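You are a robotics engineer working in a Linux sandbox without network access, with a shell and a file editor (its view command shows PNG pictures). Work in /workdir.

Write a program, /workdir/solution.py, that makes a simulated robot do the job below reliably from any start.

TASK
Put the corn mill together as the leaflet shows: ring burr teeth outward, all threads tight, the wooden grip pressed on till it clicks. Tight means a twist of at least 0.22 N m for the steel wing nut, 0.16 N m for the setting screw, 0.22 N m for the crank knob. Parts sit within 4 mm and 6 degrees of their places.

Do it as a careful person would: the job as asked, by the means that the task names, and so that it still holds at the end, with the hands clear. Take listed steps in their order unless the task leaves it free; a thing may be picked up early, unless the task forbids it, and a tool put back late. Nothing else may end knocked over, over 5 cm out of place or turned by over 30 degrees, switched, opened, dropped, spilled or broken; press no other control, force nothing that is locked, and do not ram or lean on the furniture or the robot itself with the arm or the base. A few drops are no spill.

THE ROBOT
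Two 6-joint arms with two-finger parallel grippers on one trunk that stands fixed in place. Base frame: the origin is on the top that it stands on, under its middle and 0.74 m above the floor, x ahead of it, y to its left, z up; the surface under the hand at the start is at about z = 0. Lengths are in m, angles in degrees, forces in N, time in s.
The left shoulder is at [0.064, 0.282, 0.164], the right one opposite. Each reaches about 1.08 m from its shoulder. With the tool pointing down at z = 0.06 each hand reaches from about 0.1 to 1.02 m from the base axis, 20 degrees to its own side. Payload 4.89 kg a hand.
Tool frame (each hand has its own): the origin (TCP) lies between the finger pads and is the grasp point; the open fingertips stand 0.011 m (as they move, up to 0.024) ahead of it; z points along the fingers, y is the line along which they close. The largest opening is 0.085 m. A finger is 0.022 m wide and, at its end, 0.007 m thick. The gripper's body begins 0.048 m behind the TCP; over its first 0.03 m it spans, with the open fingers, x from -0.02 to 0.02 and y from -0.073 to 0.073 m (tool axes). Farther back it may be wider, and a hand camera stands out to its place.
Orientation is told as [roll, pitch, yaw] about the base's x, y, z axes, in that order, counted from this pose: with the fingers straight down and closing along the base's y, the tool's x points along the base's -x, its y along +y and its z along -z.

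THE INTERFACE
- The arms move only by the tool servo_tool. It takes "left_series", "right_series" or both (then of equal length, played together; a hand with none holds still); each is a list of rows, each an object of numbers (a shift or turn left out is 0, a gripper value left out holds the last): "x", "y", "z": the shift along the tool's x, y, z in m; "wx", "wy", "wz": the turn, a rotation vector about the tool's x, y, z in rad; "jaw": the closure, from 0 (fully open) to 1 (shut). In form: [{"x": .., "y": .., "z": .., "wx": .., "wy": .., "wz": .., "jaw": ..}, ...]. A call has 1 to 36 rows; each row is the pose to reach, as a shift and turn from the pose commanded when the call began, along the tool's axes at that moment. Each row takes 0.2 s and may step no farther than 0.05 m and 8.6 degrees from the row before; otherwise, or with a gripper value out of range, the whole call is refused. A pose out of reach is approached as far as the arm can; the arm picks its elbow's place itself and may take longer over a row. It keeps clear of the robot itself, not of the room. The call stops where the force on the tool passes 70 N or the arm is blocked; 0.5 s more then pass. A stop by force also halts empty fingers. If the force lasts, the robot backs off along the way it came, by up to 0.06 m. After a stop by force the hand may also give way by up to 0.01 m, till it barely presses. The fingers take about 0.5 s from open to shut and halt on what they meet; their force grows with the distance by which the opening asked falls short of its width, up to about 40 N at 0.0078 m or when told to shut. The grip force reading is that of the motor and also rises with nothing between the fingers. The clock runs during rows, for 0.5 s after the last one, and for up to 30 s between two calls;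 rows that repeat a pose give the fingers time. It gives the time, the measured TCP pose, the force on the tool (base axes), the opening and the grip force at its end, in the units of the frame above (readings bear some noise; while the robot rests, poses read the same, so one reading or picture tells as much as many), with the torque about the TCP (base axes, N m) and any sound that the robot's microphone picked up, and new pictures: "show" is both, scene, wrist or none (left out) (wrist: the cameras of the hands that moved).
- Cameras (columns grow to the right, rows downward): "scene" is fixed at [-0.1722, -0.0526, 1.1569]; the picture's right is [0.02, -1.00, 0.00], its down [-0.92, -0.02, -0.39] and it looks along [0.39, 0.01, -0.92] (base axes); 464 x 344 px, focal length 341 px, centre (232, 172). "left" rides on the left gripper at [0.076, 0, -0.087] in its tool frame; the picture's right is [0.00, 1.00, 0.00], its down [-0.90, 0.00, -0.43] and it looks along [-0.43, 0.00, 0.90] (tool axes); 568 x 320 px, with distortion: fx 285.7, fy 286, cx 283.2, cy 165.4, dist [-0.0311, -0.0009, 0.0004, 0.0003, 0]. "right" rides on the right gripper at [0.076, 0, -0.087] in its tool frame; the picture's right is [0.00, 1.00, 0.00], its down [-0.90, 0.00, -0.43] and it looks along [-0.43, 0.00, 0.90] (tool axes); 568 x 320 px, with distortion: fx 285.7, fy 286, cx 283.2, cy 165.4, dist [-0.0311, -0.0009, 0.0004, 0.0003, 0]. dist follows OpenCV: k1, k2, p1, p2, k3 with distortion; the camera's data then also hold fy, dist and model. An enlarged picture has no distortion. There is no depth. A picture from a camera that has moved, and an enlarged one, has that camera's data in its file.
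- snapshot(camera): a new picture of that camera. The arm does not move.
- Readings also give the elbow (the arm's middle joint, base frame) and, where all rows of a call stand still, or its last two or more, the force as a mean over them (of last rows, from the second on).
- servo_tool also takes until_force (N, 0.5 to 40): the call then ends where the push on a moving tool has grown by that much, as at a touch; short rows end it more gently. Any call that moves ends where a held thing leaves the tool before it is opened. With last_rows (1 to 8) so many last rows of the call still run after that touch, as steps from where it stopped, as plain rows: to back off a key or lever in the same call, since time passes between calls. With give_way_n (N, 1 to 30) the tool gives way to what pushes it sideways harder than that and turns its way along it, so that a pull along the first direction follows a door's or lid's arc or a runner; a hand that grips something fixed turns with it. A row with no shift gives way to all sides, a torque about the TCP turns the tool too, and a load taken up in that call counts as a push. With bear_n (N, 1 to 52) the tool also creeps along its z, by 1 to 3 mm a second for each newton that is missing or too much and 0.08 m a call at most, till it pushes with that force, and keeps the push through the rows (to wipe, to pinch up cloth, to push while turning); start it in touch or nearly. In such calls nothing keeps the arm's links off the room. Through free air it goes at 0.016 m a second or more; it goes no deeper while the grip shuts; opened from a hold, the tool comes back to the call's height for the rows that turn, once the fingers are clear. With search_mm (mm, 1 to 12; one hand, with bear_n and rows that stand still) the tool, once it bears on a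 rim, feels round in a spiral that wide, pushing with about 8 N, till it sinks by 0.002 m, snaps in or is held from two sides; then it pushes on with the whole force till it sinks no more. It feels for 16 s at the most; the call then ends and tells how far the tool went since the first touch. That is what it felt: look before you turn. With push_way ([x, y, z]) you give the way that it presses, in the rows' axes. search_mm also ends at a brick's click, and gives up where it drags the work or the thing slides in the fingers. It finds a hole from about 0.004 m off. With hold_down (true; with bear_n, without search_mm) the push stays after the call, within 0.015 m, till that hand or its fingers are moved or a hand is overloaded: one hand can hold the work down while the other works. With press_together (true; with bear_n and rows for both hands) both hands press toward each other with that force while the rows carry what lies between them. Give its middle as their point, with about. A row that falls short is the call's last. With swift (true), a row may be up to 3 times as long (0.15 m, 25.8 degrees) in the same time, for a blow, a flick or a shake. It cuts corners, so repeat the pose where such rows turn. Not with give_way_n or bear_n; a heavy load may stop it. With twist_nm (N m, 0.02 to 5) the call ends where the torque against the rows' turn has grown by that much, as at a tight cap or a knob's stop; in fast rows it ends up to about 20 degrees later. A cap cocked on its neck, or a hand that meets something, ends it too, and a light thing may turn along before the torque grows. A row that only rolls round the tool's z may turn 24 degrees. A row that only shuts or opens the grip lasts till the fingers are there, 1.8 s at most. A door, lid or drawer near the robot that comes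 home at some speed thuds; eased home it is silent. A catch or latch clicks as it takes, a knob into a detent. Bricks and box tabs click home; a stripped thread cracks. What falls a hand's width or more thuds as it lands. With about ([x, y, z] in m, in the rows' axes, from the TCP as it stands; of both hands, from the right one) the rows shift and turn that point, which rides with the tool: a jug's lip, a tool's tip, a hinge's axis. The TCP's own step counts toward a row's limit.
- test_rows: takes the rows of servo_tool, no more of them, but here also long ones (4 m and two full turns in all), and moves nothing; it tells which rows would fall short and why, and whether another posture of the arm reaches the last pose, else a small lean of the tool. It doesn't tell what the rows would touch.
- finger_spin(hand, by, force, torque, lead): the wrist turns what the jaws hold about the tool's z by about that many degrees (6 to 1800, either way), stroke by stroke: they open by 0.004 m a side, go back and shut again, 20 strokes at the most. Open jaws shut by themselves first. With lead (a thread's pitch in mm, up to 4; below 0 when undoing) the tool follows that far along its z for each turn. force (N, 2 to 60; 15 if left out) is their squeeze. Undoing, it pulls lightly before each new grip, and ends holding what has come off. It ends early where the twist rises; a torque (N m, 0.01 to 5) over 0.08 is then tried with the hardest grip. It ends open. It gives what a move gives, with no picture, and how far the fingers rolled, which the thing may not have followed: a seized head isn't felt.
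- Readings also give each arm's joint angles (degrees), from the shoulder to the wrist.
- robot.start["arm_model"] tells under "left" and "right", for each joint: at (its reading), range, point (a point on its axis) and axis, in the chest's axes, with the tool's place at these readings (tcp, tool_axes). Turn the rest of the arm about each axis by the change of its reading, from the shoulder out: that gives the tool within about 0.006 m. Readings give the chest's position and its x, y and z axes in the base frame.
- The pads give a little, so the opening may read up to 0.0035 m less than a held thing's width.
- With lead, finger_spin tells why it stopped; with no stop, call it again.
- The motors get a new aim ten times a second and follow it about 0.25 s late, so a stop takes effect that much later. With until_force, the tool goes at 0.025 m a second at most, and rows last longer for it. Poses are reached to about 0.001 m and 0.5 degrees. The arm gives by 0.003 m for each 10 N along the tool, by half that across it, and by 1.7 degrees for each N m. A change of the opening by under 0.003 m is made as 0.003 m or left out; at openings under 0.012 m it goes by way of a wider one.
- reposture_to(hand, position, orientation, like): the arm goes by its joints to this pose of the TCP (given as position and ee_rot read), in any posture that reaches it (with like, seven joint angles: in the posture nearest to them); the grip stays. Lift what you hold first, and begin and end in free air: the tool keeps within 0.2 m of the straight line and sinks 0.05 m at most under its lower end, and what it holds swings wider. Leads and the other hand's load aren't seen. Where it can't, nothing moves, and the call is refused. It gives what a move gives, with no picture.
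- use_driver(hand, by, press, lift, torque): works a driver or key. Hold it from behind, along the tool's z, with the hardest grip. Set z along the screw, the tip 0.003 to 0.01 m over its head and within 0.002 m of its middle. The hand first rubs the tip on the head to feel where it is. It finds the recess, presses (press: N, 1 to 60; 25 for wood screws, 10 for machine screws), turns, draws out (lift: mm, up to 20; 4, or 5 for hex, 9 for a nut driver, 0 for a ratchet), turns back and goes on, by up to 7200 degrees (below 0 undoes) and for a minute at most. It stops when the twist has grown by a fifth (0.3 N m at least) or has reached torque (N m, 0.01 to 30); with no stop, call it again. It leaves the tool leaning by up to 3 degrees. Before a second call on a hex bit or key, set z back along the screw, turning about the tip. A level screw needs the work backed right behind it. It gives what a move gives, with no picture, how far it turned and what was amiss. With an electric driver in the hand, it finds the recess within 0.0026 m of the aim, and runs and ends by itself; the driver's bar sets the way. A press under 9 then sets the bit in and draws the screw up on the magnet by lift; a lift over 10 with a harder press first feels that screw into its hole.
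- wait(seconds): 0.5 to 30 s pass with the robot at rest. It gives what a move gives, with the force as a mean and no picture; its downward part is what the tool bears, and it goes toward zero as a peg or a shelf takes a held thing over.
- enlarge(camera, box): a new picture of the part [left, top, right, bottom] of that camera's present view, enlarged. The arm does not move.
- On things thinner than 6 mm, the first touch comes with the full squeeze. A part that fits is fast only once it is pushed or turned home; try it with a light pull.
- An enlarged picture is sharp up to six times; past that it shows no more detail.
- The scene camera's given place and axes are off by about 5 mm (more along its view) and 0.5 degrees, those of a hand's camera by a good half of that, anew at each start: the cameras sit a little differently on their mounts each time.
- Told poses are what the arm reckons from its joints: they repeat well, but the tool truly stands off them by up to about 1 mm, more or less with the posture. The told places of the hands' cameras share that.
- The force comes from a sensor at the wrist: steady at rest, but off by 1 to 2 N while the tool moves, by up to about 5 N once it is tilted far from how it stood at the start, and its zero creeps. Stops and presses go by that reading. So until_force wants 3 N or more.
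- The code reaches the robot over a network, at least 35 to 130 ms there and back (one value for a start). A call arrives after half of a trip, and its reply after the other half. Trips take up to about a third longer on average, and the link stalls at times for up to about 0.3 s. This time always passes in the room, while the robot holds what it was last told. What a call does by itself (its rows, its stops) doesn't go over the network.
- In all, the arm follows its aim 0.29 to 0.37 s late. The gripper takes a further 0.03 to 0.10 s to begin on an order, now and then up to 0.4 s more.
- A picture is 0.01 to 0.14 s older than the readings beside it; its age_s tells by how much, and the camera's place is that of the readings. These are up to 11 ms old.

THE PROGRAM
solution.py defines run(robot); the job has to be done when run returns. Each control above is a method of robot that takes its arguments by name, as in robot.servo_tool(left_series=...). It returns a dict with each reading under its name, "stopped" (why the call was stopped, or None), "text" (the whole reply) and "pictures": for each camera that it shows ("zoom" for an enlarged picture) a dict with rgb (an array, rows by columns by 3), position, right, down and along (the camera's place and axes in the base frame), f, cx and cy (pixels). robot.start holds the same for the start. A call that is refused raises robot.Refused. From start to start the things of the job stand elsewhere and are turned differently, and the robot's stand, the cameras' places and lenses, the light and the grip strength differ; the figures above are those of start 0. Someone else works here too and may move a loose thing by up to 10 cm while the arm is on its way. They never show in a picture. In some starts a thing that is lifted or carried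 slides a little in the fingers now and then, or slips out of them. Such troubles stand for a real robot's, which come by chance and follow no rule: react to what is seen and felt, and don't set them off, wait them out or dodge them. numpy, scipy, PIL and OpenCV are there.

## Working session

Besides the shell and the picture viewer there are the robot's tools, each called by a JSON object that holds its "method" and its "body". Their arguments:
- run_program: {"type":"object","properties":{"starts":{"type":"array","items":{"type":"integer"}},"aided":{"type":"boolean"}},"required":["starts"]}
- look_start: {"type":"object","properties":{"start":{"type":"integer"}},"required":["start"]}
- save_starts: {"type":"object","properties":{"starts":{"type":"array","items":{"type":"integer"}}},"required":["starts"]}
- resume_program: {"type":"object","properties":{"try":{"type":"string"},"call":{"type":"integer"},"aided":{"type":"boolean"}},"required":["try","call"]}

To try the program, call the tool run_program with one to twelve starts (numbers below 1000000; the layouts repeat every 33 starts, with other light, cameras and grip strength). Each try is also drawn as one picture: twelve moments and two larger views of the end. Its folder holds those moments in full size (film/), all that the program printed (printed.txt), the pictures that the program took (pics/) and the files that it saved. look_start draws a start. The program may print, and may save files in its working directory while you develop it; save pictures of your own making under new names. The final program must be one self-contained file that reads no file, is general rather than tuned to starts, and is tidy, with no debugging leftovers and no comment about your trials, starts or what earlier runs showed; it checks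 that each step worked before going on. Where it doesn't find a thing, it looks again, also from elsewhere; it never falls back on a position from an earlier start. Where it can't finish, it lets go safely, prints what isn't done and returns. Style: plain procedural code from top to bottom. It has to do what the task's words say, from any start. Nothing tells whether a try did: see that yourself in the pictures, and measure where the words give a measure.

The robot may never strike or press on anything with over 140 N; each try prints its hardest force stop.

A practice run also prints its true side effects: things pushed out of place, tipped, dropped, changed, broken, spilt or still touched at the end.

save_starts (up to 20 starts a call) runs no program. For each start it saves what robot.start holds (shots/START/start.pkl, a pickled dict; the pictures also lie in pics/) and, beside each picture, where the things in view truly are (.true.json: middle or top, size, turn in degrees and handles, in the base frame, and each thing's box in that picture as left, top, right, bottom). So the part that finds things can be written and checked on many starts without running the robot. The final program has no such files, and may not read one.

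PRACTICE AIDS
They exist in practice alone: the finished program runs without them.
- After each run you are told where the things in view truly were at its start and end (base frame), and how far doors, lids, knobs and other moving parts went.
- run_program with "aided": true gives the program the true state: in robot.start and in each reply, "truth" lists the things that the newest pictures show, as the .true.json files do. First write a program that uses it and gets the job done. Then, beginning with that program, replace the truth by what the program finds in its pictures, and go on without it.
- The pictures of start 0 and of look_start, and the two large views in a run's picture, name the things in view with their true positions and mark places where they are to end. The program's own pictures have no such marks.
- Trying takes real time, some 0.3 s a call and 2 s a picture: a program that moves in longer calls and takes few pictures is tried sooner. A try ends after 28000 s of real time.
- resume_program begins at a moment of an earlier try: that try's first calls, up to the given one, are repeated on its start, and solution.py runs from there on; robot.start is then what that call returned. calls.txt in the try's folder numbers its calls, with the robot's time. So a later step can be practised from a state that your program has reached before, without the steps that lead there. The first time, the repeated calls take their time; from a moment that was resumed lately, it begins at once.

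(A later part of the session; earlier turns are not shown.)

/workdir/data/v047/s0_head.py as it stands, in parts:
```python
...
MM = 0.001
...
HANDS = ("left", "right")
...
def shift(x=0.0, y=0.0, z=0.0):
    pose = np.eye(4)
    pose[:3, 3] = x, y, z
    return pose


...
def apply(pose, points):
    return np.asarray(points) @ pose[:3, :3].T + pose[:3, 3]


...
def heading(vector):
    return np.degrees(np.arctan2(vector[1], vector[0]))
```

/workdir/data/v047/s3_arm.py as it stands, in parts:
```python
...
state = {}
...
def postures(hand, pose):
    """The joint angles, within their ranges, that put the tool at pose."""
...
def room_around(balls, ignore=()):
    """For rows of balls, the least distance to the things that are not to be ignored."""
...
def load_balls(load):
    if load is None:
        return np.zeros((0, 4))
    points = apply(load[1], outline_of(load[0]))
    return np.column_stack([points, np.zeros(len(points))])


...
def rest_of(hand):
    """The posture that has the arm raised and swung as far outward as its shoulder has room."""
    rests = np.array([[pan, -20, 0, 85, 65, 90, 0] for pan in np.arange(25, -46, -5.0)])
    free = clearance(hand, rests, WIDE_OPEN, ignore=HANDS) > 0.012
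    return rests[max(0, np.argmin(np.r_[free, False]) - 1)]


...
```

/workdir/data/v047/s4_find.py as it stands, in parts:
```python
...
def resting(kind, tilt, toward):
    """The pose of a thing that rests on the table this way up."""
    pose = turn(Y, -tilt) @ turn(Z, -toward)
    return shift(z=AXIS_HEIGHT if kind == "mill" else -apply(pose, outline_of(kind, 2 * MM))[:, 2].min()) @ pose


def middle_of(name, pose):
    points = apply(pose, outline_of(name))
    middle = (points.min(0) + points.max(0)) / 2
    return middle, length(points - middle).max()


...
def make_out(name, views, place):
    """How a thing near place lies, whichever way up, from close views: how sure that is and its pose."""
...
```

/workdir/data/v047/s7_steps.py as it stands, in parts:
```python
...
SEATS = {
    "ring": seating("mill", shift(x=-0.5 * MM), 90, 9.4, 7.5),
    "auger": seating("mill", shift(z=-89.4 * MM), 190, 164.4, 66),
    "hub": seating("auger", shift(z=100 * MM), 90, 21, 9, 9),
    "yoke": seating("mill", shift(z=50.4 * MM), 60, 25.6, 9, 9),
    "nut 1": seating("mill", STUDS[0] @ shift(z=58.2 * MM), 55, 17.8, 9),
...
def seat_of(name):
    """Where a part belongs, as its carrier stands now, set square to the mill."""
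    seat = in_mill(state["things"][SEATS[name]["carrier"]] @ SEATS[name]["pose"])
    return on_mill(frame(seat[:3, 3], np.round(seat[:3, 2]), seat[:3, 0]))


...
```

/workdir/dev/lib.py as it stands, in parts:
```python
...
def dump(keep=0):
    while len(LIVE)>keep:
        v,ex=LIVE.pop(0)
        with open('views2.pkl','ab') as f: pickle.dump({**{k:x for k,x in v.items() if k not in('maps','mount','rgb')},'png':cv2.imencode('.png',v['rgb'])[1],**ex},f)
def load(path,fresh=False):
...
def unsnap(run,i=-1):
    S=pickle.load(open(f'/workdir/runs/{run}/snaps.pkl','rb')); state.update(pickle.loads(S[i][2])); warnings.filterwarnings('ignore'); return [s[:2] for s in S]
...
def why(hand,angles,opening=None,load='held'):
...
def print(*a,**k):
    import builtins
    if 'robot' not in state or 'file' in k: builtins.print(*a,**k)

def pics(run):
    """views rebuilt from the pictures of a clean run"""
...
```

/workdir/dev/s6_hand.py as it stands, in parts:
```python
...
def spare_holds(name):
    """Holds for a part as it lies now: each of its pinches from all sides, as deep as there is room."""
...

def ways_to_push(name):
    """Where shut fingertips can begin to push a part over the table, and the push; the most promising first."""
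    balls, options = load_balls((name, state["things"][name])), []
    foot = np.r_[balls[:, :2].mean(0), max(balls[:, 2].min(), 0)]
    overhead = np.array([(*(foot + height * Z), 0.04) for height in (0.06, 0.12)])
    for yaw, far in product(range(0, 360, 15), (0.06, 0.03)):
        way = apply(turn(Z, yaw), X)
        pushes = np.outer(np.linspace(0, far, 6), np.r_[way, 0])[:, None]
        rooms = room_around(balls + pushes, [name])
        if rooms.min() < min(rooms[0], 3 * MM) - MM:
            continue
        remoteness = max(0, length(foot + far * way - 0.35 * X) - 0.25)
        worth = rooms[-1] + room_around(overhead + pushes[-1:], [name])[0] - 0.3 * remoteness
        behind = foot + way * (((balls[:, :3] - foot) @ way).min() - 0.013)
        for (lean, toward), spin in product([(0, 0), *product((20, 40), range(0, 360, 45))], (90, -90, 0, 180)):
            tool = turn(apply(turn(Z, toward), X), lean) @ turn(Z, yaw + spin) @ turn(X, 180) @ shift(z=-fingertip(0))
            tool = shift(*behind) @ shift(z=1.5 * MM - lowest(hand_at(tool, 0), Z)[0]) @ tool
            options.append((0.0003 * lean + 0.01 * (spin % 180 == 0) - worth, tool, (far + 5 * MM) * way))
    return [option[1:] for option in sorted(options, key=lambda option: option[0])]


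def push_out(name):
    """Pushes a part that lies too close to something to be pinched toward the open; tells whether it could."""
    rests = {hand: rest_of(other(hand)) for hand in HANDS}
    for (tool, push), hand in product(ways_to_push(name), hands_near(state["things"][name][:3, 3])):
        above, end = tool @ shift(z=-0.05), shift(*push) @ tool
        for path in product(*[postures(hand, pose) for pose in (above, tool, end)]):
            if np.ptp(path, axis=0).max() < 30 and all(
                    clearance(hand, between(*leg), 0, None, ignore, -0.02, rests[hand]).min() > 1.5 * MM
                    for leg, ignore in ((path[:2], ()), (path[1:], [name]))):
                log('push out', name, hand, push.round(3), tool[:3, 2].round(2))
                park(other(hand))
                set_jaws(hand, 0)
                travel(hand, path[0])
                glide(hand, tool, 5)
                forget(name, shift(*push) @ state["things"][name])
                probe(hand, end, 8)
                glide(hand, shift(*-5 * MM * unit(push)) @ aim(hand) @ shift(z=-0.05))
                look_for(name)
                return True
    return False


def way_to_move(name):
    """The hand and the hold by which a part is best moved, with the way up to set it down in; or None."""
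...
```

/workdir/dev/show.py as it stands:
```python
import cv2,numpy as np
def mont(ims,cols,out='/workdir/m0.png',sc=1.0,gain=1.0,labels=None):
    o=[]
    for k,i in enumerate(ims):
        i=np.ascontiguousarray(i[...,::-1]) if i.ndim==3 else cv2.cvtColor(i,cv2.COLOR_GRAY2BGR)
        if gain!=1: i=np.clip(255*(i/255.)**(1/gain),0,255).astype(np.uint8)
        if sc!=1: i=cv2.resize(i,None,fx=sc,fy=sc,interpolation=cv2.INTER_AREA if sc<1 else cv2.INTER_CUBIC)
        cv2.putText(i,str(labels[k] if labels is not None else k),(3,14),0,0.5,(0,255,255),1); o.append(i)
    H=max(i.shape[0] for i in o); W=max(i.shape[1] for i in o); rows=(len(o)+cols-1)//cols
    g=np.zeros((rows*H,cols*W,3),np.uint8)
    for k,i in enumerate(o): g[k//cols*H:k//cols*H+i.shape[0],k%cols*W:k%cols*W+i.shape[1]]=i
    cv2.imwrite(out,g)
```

View /workdir/m0.png

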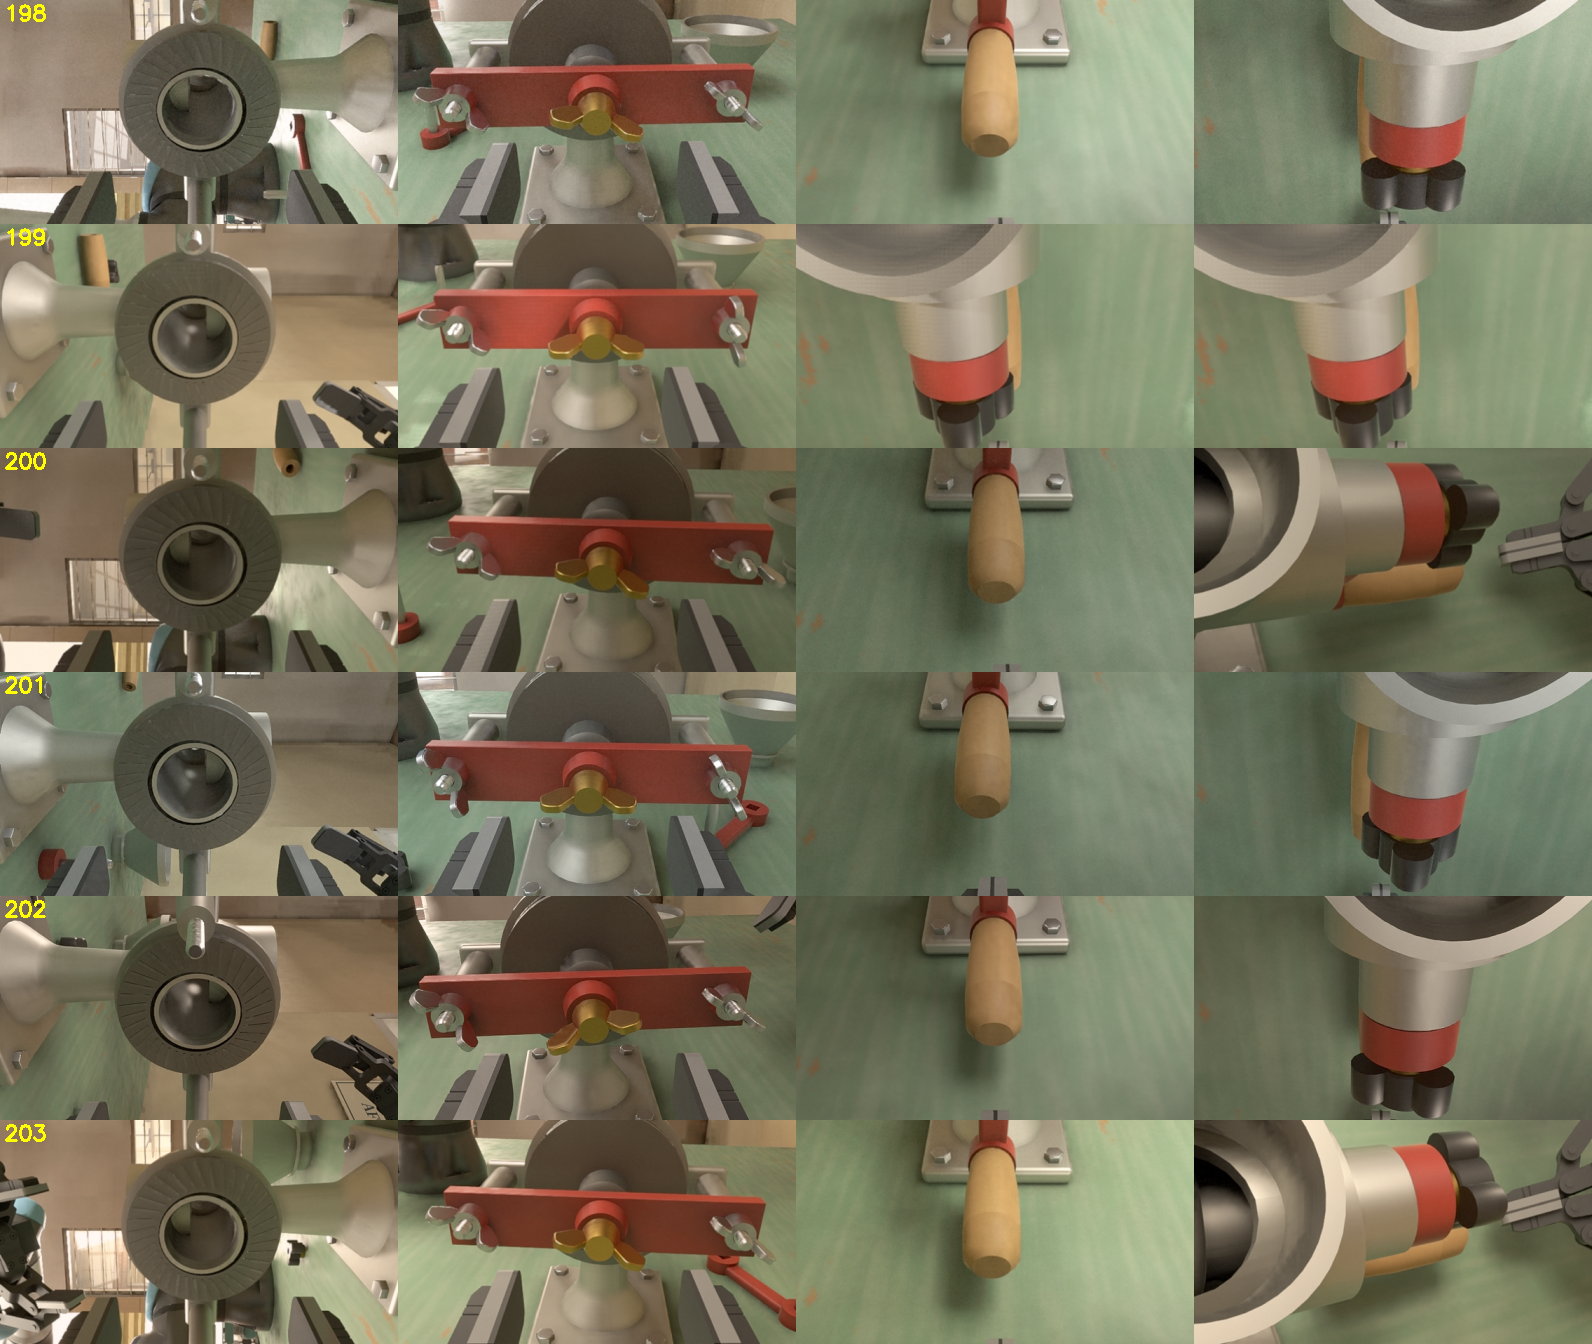

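View /workdir/m1.png

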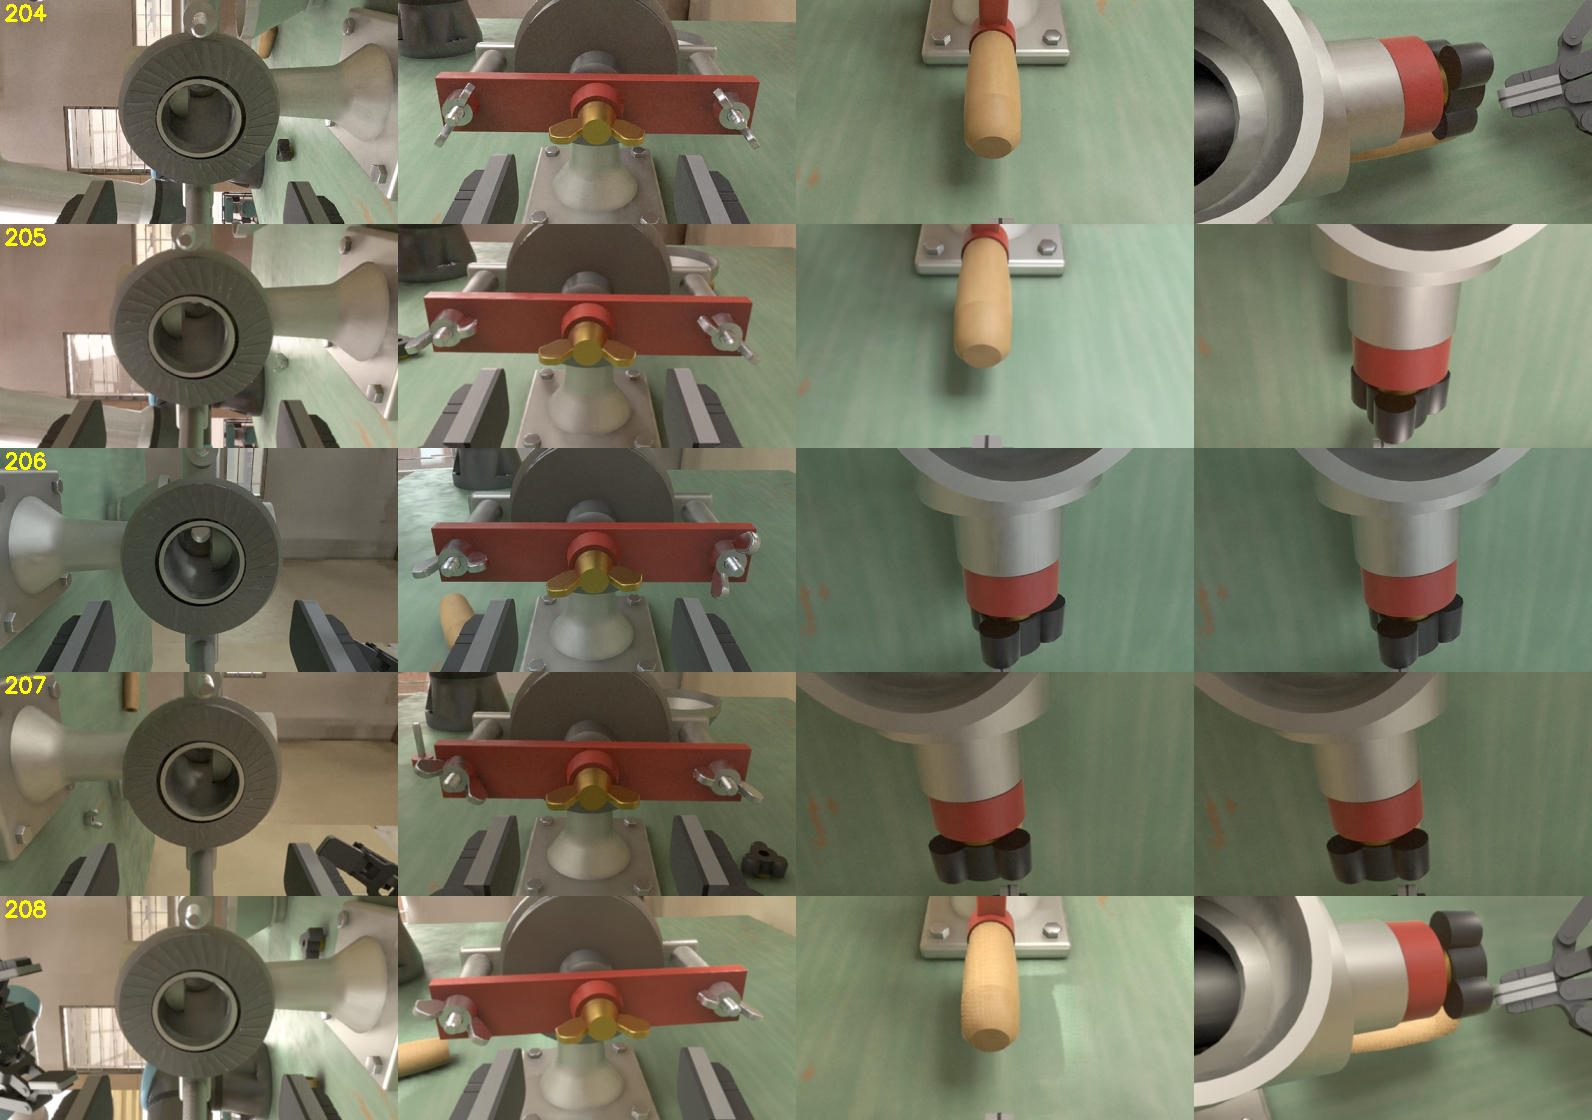

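{"method": "run_program", "body": {"starts": [210,211,212,213,214,215,216,217,218,219,220]}}

```text
start 210: the program ran to its end; ended at 2069 s after 960 calls; force stops 0; side effects: none; picture: runs/048_start210/film.png
truly, at the start (base frame, m): ring burr middle [0.232, -0.218, 0.005], turned 88.0 degrees; mill auger middle [0.402, -0.268, 0.02], turned -3.0 degrees; hub burr middle [0.22, -0.369, 0.015], turned -62.0 degrees; mill yoke middle [0.381, -0.109, 0.01], turned 113.0 degrees; corn mill crank middle [0.333, 0.134, 0.03], turned -12.0 degrees; corn hopper middle [0.122, 0.159, 0.045], turned -163.0 degrees; steel wing nut middle [0.201, -0.02, 0.009], turned 165.0 degrees; steel wing nut middle [0.248, 0.042, 0.009], turned -109.0 degrees; setting screw middle [0.444, -0.414, 0.009], turned -37.0 degrees; crank knob middle [0.461, 0.278, 0.01], turned 76.0 degrees; crank grip middle [0.261, 0.362, 0.015], turned -95.0 degrees; leaflet middle [0.616, -0.201, 0.133], turned -85.0 degrees
truly, at the end (base frame, m): ring burr middle [0.351, -0.066, 0.134], turned -2.0 degrees; mill auger middle [0.353, -0.001, 0.134], turned 179.0 degrees; hub burr middle [0.35, -0.088, 0.134], turned -2.0 degrees; mill yoke middle [0.349, -0.121, 0.134], turned 144.0 degrees; corn mill crank middle [0.355, 0.093, 0.088], turned -133.0 degrees; corn hopper middle [0.352, -0.004, 0.214], turned -88.0 degrees; steel wing nut middle [0.287, -0.126, 0.135], turned -2.0 degrees; steel wing nut middle [0.411, -0.13, 0.135], turned 178.0 degrees; setting screw middle [0.349, -0.126, 0.134], turned -2.0 degrees; crank knob middle [0.357, 0.087, 0.132], turned -2.0 degrees; crank grip middle [0.356, 0.113, 0.039], turned -2.0 degrees

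start 211: the program ran to its end; ended at 2071 s after 944 calls; force stops 0; side effects: none; picture: runs/048_start211/film.png
truly, at the start (base frame, m): ring burr middle [0.16, -0.107, 0.005], turned 124.0 degrees; mill auger middle [0.44, -0.288, 0.02], turned -4.0 degrees; hub burr middle [0.216, -0.355, 0.015], turned 0.0 degrees; mill yoke middle [0.345, -0.205, 0.01], turned 27.0 degrees; corn mill crank middle [0.489, 0.086, 0.03], turned 67.0 degrees; corn hopper middle [0.21, 0.311, 0.045], turned 71.0 degrees; setting screw middle [0.081, -0.237, 0.009], turned 97.0 degrees; crank knob middle [0.128, 0.09, 0.01], turned 75.0 degrees; crank grip middle [0.206, 0.102, 0.015], turned 77.0 degrees; leaflet middle [0.608, -0.301, 0.133], turned -85.0 degrees; screw block middle [0.32, -0.407, 0.018], turned -91.0 degrees
truly, at the end (base frame, m): ring burr middle [0.309, -0.031, 0.134], turned -1.0 degrees; mill auger middle [0.31, 0.034, 0.134], turned 179.0 degrees; hub burr middle [0.308, -0.053, 0.134], turned -1.0 degrees; mill yoke middle [0.307, -0.086, 0.134], turned 120.0 degrees; corn mill crank middle [0.312, 0.128, 0.087], turned 179.0 degrees; corn hopper middle [0.31, 0.031, 0.214], turned -155.0 degrees; steel wing nut middle [0.245, -0.092, 0.135], turned 179.0 degrees; setting screw middle [0.307, -0.092, 0.134], turned -1.0 degrees; crank knob middle [0.312, 0.122, 0.137], turned -1.0 degrees; crank grip middle [0.313, 0.148, 0.039], turned -1.0 degrees
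ring, attempt 1: the hopper has slipped out of the fingers
yoke, attempt 1: the yoke has slipped out of the fingers
nut 2, attempt 1: the fingers are jammed on the thread
screw, attempt 1: the screw has slipped out of the fingers
grip, attempt 1: the grip has slipped out of the fingers

start 212: the program ran to its end; ended at 1909 s after 916 calls; force stops 0; side effects: none; picture: runs/048_start212/film.png
truly, at the start (base frame, m): ring burr middle [0.132, -0.111, 0.005], turned -143.0 degrees; mill auger middle [0.419, -0.159, 0.02], turned 19.0 degrees; hub burr middle [0.145, -0.254, 0.015], turned -4.0 degrees; mill yoke middle [0.305, -0.109, 0.01], turned -6.0 degrees; corn mill crank middle [0.137, 0.072, 0.03], turned 87.0 degrees; corn hopper middle [0.512, 0.288, 0.045], turned -141.0 degrees; steel wing nut middle [0.453, 0.17, 0.009], turned -112.0 degrees; setting screw middle [0.39, -0.319, 0.009], turned -62.0 degrees; crank knob middle [0.418, 0.005, 0.01], turned -20.0 degrees; crank grip middle [0.314, 0.497, 0.015], turned -16.0 degrees; leaflet middle [0.616, -0.134, 0.133], turned -93.0 degrees
truly, at the end (base frame, m): ring burr middle [0.337, 0.062, 0.134], turned 173.0 degrees; mill auger middle [0.345, 0.127, 0.134], turned 173.0 degrees; hub burr middle [0.334, 0.041, 0.134], turned -7.0 degrees; mill yoke middle [0.33, 0.008, 0.134], turned 145.0 degrees; corn mill crank middle [0.357, 0.22, 0.087], turned 173.0 degrees; corn hopper middle [0.344, 0.123, 0.214], turned -115.0 degrees; steel wing nut middle [0.391, -0.007, 0.135], turned -7.0 degrees; setting screw middle [0.33, 0.002, 0.134], turned -7.0 degrees; crank knob middle [0.358, 0.213, 0.135], turned -7.0 degrees; crank grip middle [0.361, 0.239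, 0.039], turned -7.0 degrees

start 213: the program ran to its end; ended at 2034 s after 902 calls; force stops 0; side effects: none; picture: runs/048_start213/film.png
truly, at the start (base frame, m): ring burr middle [0.11, 0.161, 0.005], turned -145.0 degrees; mill auger middle [0.422, -0.131, 0.02], turned 28.0 degrees; hub burr middle [0.113, -0.281, 0.015], turned -138.0 degrees; mill yoke middle [0.185, -0.102, 0.01], turned -53.0 degrees; corn mill crank middle [0.234, 0.298, 0.03], turned -25.0 degrees; corn hopper middle [0.409, 0.242, 0.045], turned -147.0 degrees; steel wing nut middle [0.524, 0.131, 0.009], turned 165.0 degrees; setting screw middle [0.429, -0.423, 0.009], turned 176.0 degrees; crank knob middle [0.236, 0.205, 0.01], turned 34.0 degrees; crank grip middle [0.383, 0.468, 0.015], turned -156.0 degrees; leaflet middle [0.678, -0.2, 0.133], turned -87.0 degrees
truly, at the end (base frame, m): ring burr middle [0.314, 0.027, 0.134], turned 5.0 degrees; mill auger middle [0.308, 0.092, 0.134], turned 5.0 degrees; hub burr middle [0.315, 0.005, 0.134], turned -175.0 degrees; mill yoke middle [0.318, -0.028, 0.134], turned -7.0 degrees; corn mill crank middle [0.301, 0.185, 0.088], turned -172.0 degrees; corn hopper middle [0.308, 0.088, 0.214], turned -112.0 degrees; steel wing nut middle [0.381, -0.03, 0.135], turned -175.0 degrees; steel wing nut middle [0.257, -0.041, 0.135], turned -175.0 degrees; setting screw middle [0.318, -0.034, 0.134], turned 5.0 degrees; crank knob middle [0.298, 0.179, 0.134], turned -175.0 degrees; crank grip middle [0.3, 0.205, 0.039], turned 5.0 degrees

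start 214: the program ran to its end; ended at 1686 s after 724 calls; force stops 1, the hardest at 70 N; side effects: none; picture: runs/048_start214/film.png
truly, at the start (base frame, m): ring burr middle [0.144, 0.137, 0.005], turned 144.0 degrees; mill auger middle [0.495, -0.143, 0.02], turned 18.0 degrees; hub burr middle [0.136, -0.257, 0.015], turned -33.0 degrees; mill yoke middle [0.209, -0.105, 0.01], turned 135.0 degrees; corn mill crank middle [0.508, 0.166, 0.03], turned 75.0 degrees; corn hopper middle [0.456, 0.353, 0.045], turned -132.0 degrees; setting screw middle [0.453, 0.003, 0.009], turned -16.0 degrees; crank knob middle [0.324, 0.24, 0.01], turned -3.0 degrees; crank grip middle [0.209, 0.4, 0.015], turned 37.0 degrees
truly, at the end (base frame, m): ring burr middle [0.335, 0.068, 0.134], turned -174.0 degrees; mill auger middle [0.328, 0.133, 0.134], turned 6.0 degrees; hub burr middle [0.338, 0.046, 0.134], turned 6.0 degrees; mill yoke middle [0.342, 0.014, 0.134], turned 2.0 degrees; corn mill crank middle [0.341, 0.229, 0.094], turned -174.0 degrees; corn hopper middle [0.561, 0.361, 0.045], turned -43.0 degrees; setting screw middle [0.343, 0.008, 0.134], turned 6.0 degrees; crank knob middle [0.334, 0.042, 0.014], turned -12.0 degrees; crank grip middle [0.209, 0.4, 0.015], turned 37.0 degrees
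yoke, attempt 1: the yoke has slipped out of the fingers
screw, attempt 1: the screw has slipped out of the fingers
crank, attempt 1: the knob has slipped out of the fingers
knob, attempt 1: the knob can't be picked up
knob, attempt 2: the knob can't be picked up
knob, attempt 3: the knob can't be picked up
knob, attempt 4: the knob can't be picked up
knob, attempt 5: the knob can't be picked up
knob, attempt 6: the knob can't be picked up
knob, attempt 7: the knob can't be picked up
knob, attempt 8: the knob can't be picked up
knob, attempt 9: the knob can't be picked up
knob, attempt 10: the knob can't be picked up
Stopped, as the knob could not be fitted. Not done: knob, grip, hopper.

start 215: the program ran to its end; ended at 1881 s after 852 calls; force stops 0; side effects: none; picture: runs/048_start215/film.png
truly, at the start (base frame, m): ring burr middle [0.072, -0.163, 0.005], turned 52.0 degrees; mill auger middle [0.401, -0.187, 0.02], turned 2.0 degrees; hub burr middle [0.193, -0.322, 0.015], turned -147.0 degrees; mill yoke middle [0.335, -0.224, 0.01], turned 0.0 degrees; corn mill crank middle [0.037, 0.258, 0.03], turned 136.0 degrees; corn hopper middle [0.428, 0.08, 0.045], turned 115.0 degrees; steel wing nut middle [0.467, -0.062, 0.009], turned 95.0 degrees; setting screw middle [0.061, -0.162, 0.011], turned -92.0 degrees; crank knob middle [0.15, 0.031, 0.01], turned 161.0 degrees; crank grip middle [0.22, 0.146, 0.015], turned 75.0 degrees; leaflet middle [0.646, -0.259, 0.133], turned -91.0 degrees; screw block middle [0.331, -0.376, 0.018], turned -91.0 degrees
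truly, at the end (base frame, m): ring burr middle [0.319, -0.001, 0.134], turned -1.0 degrees; mill auger middle [0.32, 0.064, 0.134], turned 179.0 degrees; hub burr middle [0.318, -0.023, 0.134], turned -1.0 degrees; mill yoke middle [0.318, -0.056, 0.134], turned -54.0 degrees; corn mill crank middle [0.323, 0.158, 0.087], turned 179.0 degrees; corn hopper middle [0.319, 0.061, 0.214], turned 144.0 degrees; steel wing nut middle [0.379, -0.064, 0.135], turned 179.0 degrees; setting screw middle [0.318, -0.061, 0.134], turned -1.0 degrees; crank knob middle [0.325, 0.152, 0.135], turned -1.0 degrees; crank grip middle [0.325, 0.178, 0.039], turned -1.0 degrees

start 216: the program ran to its end; ended at 2023 s after 918 calls; force stops 0; side effects: none; picture: runs/048_start216/film.png
truly, at the start (base frame, m): ring burr middle [0.32, -0.036, 0.005], turned -83.0 degrees; mill auger middle [0.459, -0.164, 0.02], turned -11.0 degrees; hub burr middle [0.103, -0.299, 0.015], turned -81.0 degrees; mill yoke middle [0.477, 0.02, 0.01], turned 46.0 degrees; corn mill crank middle [0.292, 0.406, 0.03], turned -122.0 degrees; corn hopper middle [0.512, 0.424, 0.045], turned 107.0 degrees; steel wing nut middle [0.511, 0.139, 0.009], turned -160.0 degrees; setting screw middle [0.29, -0.059, 0.018], turned -61.0 degrees; crank knob middle [0.237, 0.253, 0.01], turned 47.0 degrees; crank grip middle [0.459, 0.274, 0.015], turned 166.0 degrees; leaflet middle [0.675, -0.108, 0.133], turned -86.0 degrees; screw block middle [0.369, -0.303, 0.018], turned -90.0 degrees
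truly, at the end (base frame, m): ring burr middle [0.347, 0.072, 0.134], turned 0.0 degrees; mill auger middle [0.347, 0.137, 0.134], turned -180.0 degrees; hub burr middle [0.347, 0.05, 0.134], turned 0.0 degrees; mill yoke middle [0.348, 0.017, 0.134], turned 95.0 degrees; corn mill crank middle [0.348, 0.231, 0.087], turned -180.0 degrees; corn hopper middle [0.346, 0.134, 0.214], turned 169.0 degrees; steel wing nut middle [0.409, 0.01, 0.135], turned -180.0 degrees; steel wing nut middle [0.285, 0.01, 0.135], turned -180.0 degrees; setting screw middle [0.348, 0.012, 0.134], turned -180.0 degrees; crank knob middle [0.347, 0.225, 0.137], turned 0.0 degrees; crank grip middle [0.351, 0.251, 0.039], turned 0.0 degrees

start 217: the program ran to its end; ended at 1933 s after 894 calls; force stops 0; side effects: none; picture: runs/048_start217/film.png
truly, at the start (base frame, m): ring burr middle [0.146, -0.066, 0.005], turned -138.0 degrees; mill auger middle [0.493, -0.239, 0.02], turned 10.0 degrees; hub burr middle [0.294, -0.324, 0.015], turned 2.0 degrees; mill yoke middle [0.361, -0.173, 0.01], turned 172.0 degrees; corn mill crank middle [0.535, 0.091, 0.03], turned 11.0 degrees; corn hopper middle [0.236, 0.235, 0.045], turned -169.0 degrees; steel wing nut middle [0.222, 0.091, 0.009], turned 128.0 degrees; setting screw middle [0.406, -0.349, 0.032], turned -10.0 degrees; crank knob middle [0.466, -0.019, 0.01], turned -3.0 degrees; crank grip middle [0.24, 0.416, 0.015], turned 146.0 degrees; leaflet middle [0.667, -0.268, 0.133], turned -83.0 degrees; screw block middle [0.407, -0.314, 0.018], turned -108.0 degrees
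truly, at the end (base frame, m): ring burr middle [0.349, -0.032, 0.134], turned 4.0 degrees; mill auger middle [0.345, 0.033, 0.134], turned -177.0 degrees; hub burr middle [0.35, -0.054, 0.134], turned -177.0 degrees; mill yoke middle [0.352, -0.087, 0.134], turned 156.0 degrees; corn mill crank middle [0.341, 0.126, 0.087], turned -177.0 degrees; corn hopper middle [0.346, 0.029, 0.214], turned -167.0 degrees; setting screw middle [0.353, -0.093, 0.134], turned -176.0 degrees; crank knob middle [0.338, 0.12, 0.136], turned -177.0 degrees; crank grip middle [0.341, 0.146, 0.039], turned -177.0 degrees

start 218: the program ran to its end; ended at 2098 s after 906 calls; force stops 0; side effects: none; picture: runs/048_start218/film.png
truly, at the start (base frame, m): ring burr middle [0.194, 0.09, 0.005], turned 141.0 degrees; mill auger middle [0.409, -0.244, 0.02], turned 0.0 degrees; hub burr middle [0.148, -0.123, 0.015], turned 135.0 degrees; mill yoke middle [0.268, -0.113, 0.01], turned 173.0 degrees; corn hopper middle [0.511, 0.212, 0.045], turned 109.0 degrees; steel wing nut middle [0.472, -0.027, 0.009], turned -126.0 degrees; steel wing nut middle [0.364, -0.107, 0.009], turned 104.0 degrees; setting screw middle [0.494, -0.212, 0.009], turned 166.0 degrees; crank knob middle [0.503, -0.091, 0.01], turned 39.0 degrees; crank grip middle [0.377, 0.205, 0.015], turned 80.0 degrees; leaflet middle [0.682, -0.204, 0.133], turned -88.0 degrees
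truly, at the end (base frame, m): ring burr middle [0.362, -0.008, 0.134], turned -6.0 degrees; mill auger middle [0.368, 0.057, 0.134], turned 174.0 degrees; hub burr middle [0.359, -0.03, 0.134], turned -6.0 degrees; mill yoke middle [0.357, -0.063, 0.134], turned 84.0 degrees; corn mill crank middle [0.379, 0.15, 0.087], turned 174.0 degrees; corn hopper middle [0.368, 0.053, 0.214], turned 141.0 degrees; steel wing nut middle [0.294, -0.064, 0.135], turned -6.0 degrees; setting screw middle [0.356, -0.069, 0.134], turned -6.0 degrees; crank knob middle [0.379, 0.144, 0.137], turned -6.0 degrees; crank grip middle [0.383, 0.169, 0.039], turned -6.0 degrees
crank, attempt 1: the hopper has slipped out of the fingers
hopper, attempt 1: the hopper has slipped out of the fingers

start 219: the program ran to its end; ended at 1900 s after 856 calls; force stops 0; side effects: none; picture: runs/048_start219/film.png
truly, at the start (base frame, m): ring burr middle [0.193, 0.001, 0.005], turned 80.0 degrees; mill auger middle [0.415, -0.125, 0.02], turned 22.0 degrees; hub burr middle [0.084, -0.265, 0.015], turned 159.0 degrees; mill yoke middle [0.192, -0.104, 0.01], turned -108.0 degrees; corn mill crank middle [0.31, 0.316, 0.03], turned -48.0 degrees; corn hopper middle [0.544, 0.079, 0.045], turned -118.0 degrees; setting screw middle [0.202, -0.203, 0.009], turned -174.0 degrees; crank knob middle [0.366, 0.192, 0.01], turned -4.0 degrees; crank grip middle [0.204, 0.106, 0.015], turned 122.0 degrees; leaflet middle [0.672, -0.242, 0.133], turned -91.0 degrees
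truly, at the end (base frame, m): ring burr middle [0.338, 0.027, 0.134], turned 176.0 degrees; mill auger middle [0.343, 0.092, 0.134], turned 176.0 degrees; hub burr middle [0.336, 0.005, 0.134], turned 176.0 degrees; mill yoke middle [0.335, -0.027, 0.134], turned 88.0 degrees; corn mill crank middle [0.35, 0.186, 0.087], turned 176.0 degrees; corn hopper middle [0.341, 0.089, 0.214], turned -17.0 degrees; steel wing nut middle [0.396, -0.039, 0.135], turned -4.0 degrees; steel wing nut middle [0.272, -0.031, 0.135], turned 176.0 degrees; setting screw middle [0.334, -0.033, 0.134], turned -4.0 degrees; crank knob middle [0.346, 0.18, 0.132], turned 176.0 degrees; crank grip middle [0.353, 0.205, 0.039], turned -4.0 degrees

start 220: the program ran to its end; ended at 1938 s after 877 calls; force stops 0; side effects: none; picture: runs/048_start220/film.png
truly, at the start (base frame, m): ring burr middle [0.541, -0.024, 0.005], turned -177.0 degrees; mill auger middle [0.48, -0.286, 0.02], turned 15.0 degrees; hub burr middle [0.249, -0.447, 0.015], turned 8.0 degrees; mill yoke middle [0.438, -0.131, 0.01], turned 107.0 degrees; corn mill crank middle [0.346, 0.205, 0.03], turned -9.0 degrees; corn hopper middle [0.395, 0.412, 0.045], turned 3.0 degrees; steel wing nut middle [0.243, -0.242, 0.009], turned 7.0 degrees; steel wing nut middle [0.489, 0.053, 0.009], turned -28.0 degrees; setting screw middle [0.319, -0.27, 0.009], turned -30.0 degrees; crank knob middle [0.551, 0.14, 0.01], turned -121.0 degrees; crank grip middle [0.242, 0.39, 0.015], turned 49.0 degrees; leaflet middle [0.658, -0.325, 0.133], turned -85.0 degrees; screw block middle [0.374, -0.434, 0.018], turned -89.0 degrees
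truly, at the end (base frame, m): ring burr middle [0.35, -0.059, 0.134], turned 1.0 degrees; mill auger middle [0.349, 0.006, 0.134], turned -179.0 degrees; hub burr middle [0.35, -0.081, 0.134], turned -179.0 degrees; mill yoke middle [0.351, -0.114, 0.134], turned -1.0 degrees; corn mill crank middle [0.349, 0.1, 0.087], turned -180.0 degrees; corn hopper middle [0.349, 0.003, 0.214], turned 78.0 degrees; steel wing nut middle [0.289, -0.122, 0.135], turned 1.0 degrees; steel wing nut middle [0.413, -0.121, 0.135], turned 1.0 degrees; setting screw middle [0.351, -0.12, 0.134], turned 1.0 degrees; crank knob middle [0.346, 0.094, 0.136], turned -179.0 degrees; crank grip middle [0.35, 0.119, 0.039], turned 1.0 degrees
```

```bash
cd /workdir; grep -vE "(servo_tool|enlarge|wait|reposture_to)$" runs/048_start214/calls.txt | grep -vi "twist\|torque" | tail -30 | cut -c1-220; cd dev; cat > t5.py <<'E'
from lib import *
V=pics('048_start214'); print([(i,v['id']) for i,v in enumerate(V)][-40:])
T=[]
for v in V[-24:]:
    im=cv2.resize(np.clip(255*(v['rgb']/255.)**.75,0,255).astype(np.uint8),(398,224),interpolation=cv2.INTER_AREA); cv2.putText(im,f"{v['id']} {v['tool'][:3,3].round(2)}",(4,20),0,.55,(255,255,0),1); T.append(im)
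cv2.imwrite('/workdir/m0.png',np.vstack([np.hstack(T[k:k+4]) for k in range(0,24,4)])[...,::-1])
E
python t5.py
```

```text
[(69, 413), (70, 414), (71, 418), (72, 419), (73, 484), (74, 485), (75, 490), (76, 502), (77, 503), (78, 508), (79, 509), (80, 514), (81, 515), (82, 524), (83, 525), (84, 526), (85, 527), (86, 604), (87, 605), (88, 614), (89, 633), (90, 651), (91, 665), (92, 666), (93, 671), (94, 672), (95, 677), (96, 678), (97, 684), (98, 686), (99, 688), (100, 690), (101, 693), (102, 696), (103, 700), (104, 712), (105, 714), (106, 717), (107, 720), (108, 723)]
```

View /workdir/m0.png

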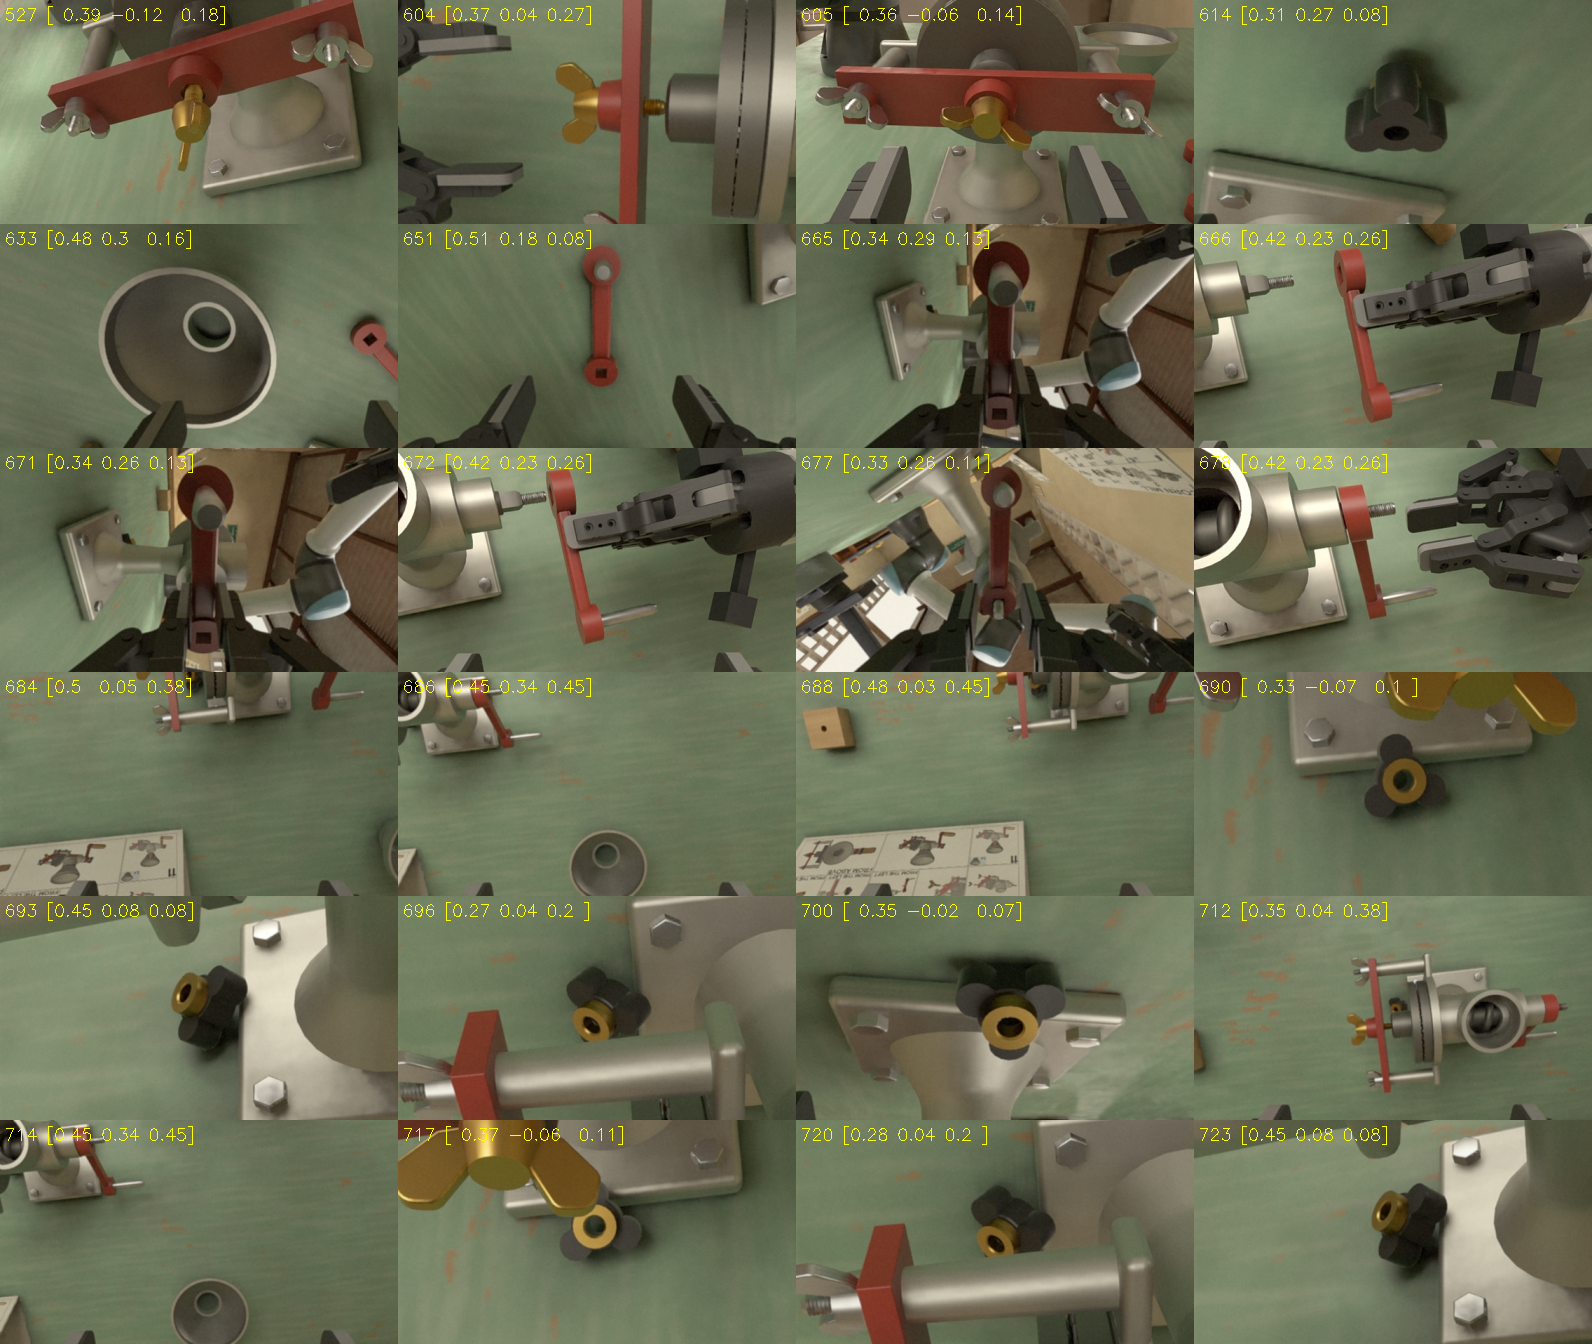

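```bash
cd /workdir; sed -n '612,634p;696,713p' runs/048_start214/calls.txt | tr '\n' ';'; grep -ci "force\|stop" runs/048_start214/calls.txt; cd dev; cat > t5.py <<'E'
from lib import *
import lib
print=__import__('builtins').print
lib.snap=lambda *a:0
LAY=pickle.load(open('/workdir/data/layouts2.pkl','rb'))
unsnap('043_start115',0); state.update({k:{h:[] for h in HANDS} for k in('guard stops','dead ends')}); state['held']=dict.fromkeys(HANDS)
state['things']={k:LAY[16][k] for k in('mill','leaflet','block','grip')}; state['fitted']=set()
for n in list(SEATS)[:8]: state['things'][n]=seat_of(n); state['fitted'].add(n)
for h in HANDS: state['readings'][h+'_joint angles']=rest_of(h); state['readings'][h+'_grip_width']=0.085
V=pics('048_start214')
for ids in ((690,693,696),(717,720,723)):
    s,P=make_out('knob',[v for v in V if v['id'] in ids],np.array([.334,.042,.014])); state['things']['knob']=P
    print(s,middle_of('knob',P)[0],P[:3,2],len(spare_holds('knob')))
    w=way_to_move('knob'); print(w and (w[0],w[1]['width'],(P@w[1]['pose'])[:3].round(3),w[1]['above'].round(),[why(w[0],a,w[1]['opening']) for a in postures(w[0],P@w[1]['pose'])]))
    W=ways_to_push('knob'); print(len(W),sorted({round(heading(p)) for _,p in W}))
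pickle.dump(state,open('/workdir/data/s214.pkl','wb'))
E
python t5.py
```

```text
612 1385.7 s servo_tool;613 1387.5 s servo_tool;614 1387.5 s enlarge;615 1389.8 s servo_tool;616 1391.8 s servo_tool;617 1393.0 s servo_tool;618 1394.2 s servo_tool;619 1395.3 s servo_tool;620 1398.1 s servo_tool;621 1399.7 s servo_tool;622 1401.0 s servo_tool;623 1404.2 s servo_tool;624 1415.1 s servo_tool;625 1417.3 s servo_tool;626 1420.4 s servo_tool;627 1421.8 s reposture_to;628 1424.1 s servo_tool;629 1426.0 s servo_tool;630 1427.2 s reposture_to;631 1432.4 s servo_tool;632 1435.7 s servo_tool;633 1435.8 s enlarge;634 1437.9 s servo_tool;696 1584.0 s enlarge;697 1601.2 s servo_tool;698 1603.0 s servo_tool;699 1605.4 s servo_tool;700 1605.5 s enlarge;701 1607.3 s servo_tool;702 1609.2 s servo_tool;703 1610.4 s servo_tool;704 1611.6 s servo_tool;705 1612.8 s servo_tool;706 1614.6 s servo_tool;707 1616.0 s servo_tool;708 1618.2 s servo_tool;709 1619.8 s servo_tool;710 1622.4 s servo_tool;711 1626.2 s servo_tool;712 1626.2 s enlarge;713 1630.4 s servo_tool;0
0.1840143462598302 [0.3349 0.0482 0.0104] [ 0.1433  0.5129 -0.8464] 64
None
1632 [-165, -150, -135, -120, -105, -90, -75, -60, -45, -30, -15, 0]
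0.24259432572938477 [0.3326 0.048  0.0097] [-0.0874  0.505  -0.8587] 22
None
1632 [-165, -150, -135, -120, -105, -90, -75, -60, -45, -30, -15, 0]
```

```bash
cd /workdir/dev; cat > t6.py <<'E'
from lib import *
import lib,sys
print=__import__('builtins').print
lib.snap=lambda *a:0; warnings.filterwarnings('ignore')
state.update(pickle.load(open('/workdir/data/s214.pkl','rb')))
src=open('/workdir/dev/s6_hand.py').read(); src=src[src.index('def ways_to_push'):src.index('def push_out')]
class Got(Exception): pass
def lg(*a):
    if a[0]=='push out': raise Got(a[2:])
lib.log=lg
def tryp(n,leans):
    exec(src.replace('(20, 40)',leans),lib.__dict__); t=time.time()
    try: lib.push_out(n); r=None
    except Got as g: r=(g.args[0][0][0],g.args[0][1][:2].tolist(),round(np.degrees(np.arccos(-g.args[0][2][2]))))
    return r,round(time.time()-t)
P=state['things']['knob']; P=shift(*(np.array([.334,.042,.014])-apply(P,.01*Z)))@P; state['things']['knob']=P
w=way_to_move('knob'); print(w and (w[0],w[1]['width'],(P@w[1]['pose'])[:3].round(3),w[1]['above'].round(),[why(w[0],a,w[1]['opening']) for a in postures(w[0],P@w[1]['pose'])]))
print(tryp('knob','(20, 40)'),tryp('knob','(20, 40, 55, 66)'))
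M=state['things']['mill']
for y,z in ((0,30),(40,30),(-40,30),(0,60),(50,60),(0,-140),(40,-140),(72,-40),(-72,-40),(72,0),(-72,0)):
    state['things']['knob']=shift(*apply(M,np.array([0,y,z])*MM)[:2])@resting('knob',180,0)
    w=way_to_move('knob'); print(y,z,room_around(load_balls(('knob',state['things']['knob']))[None],['knob']).round(3),w and w[0],*(() if w else (tryp('knob','(20, 40)'),tryp('knob','(20, 40, 55, 66)'))),flush=True)
E
OMP_NUM_THREADS=1 timeout 560 python t6.py
```

```text
None
(None, 23) (('l', [-0.046, -0.046], 66), 11)
0 30 [0.001] None (None, 23) (('l', [-0.046, -0.046], 66), 11)
40 30 [0.001] right
-40 30 [0.001] None (None, 25) (('l', [-0.0, -0.065], 66), 2)
0 60 [0.031] right
50 60 [0.031] left
0 -140 [0.006] left
40 -140 [0.017] left
72 -40 [0.004] left
-72 -40 [0.001] left
72 0 [0.004] left
-72 0 [0.001] left
```

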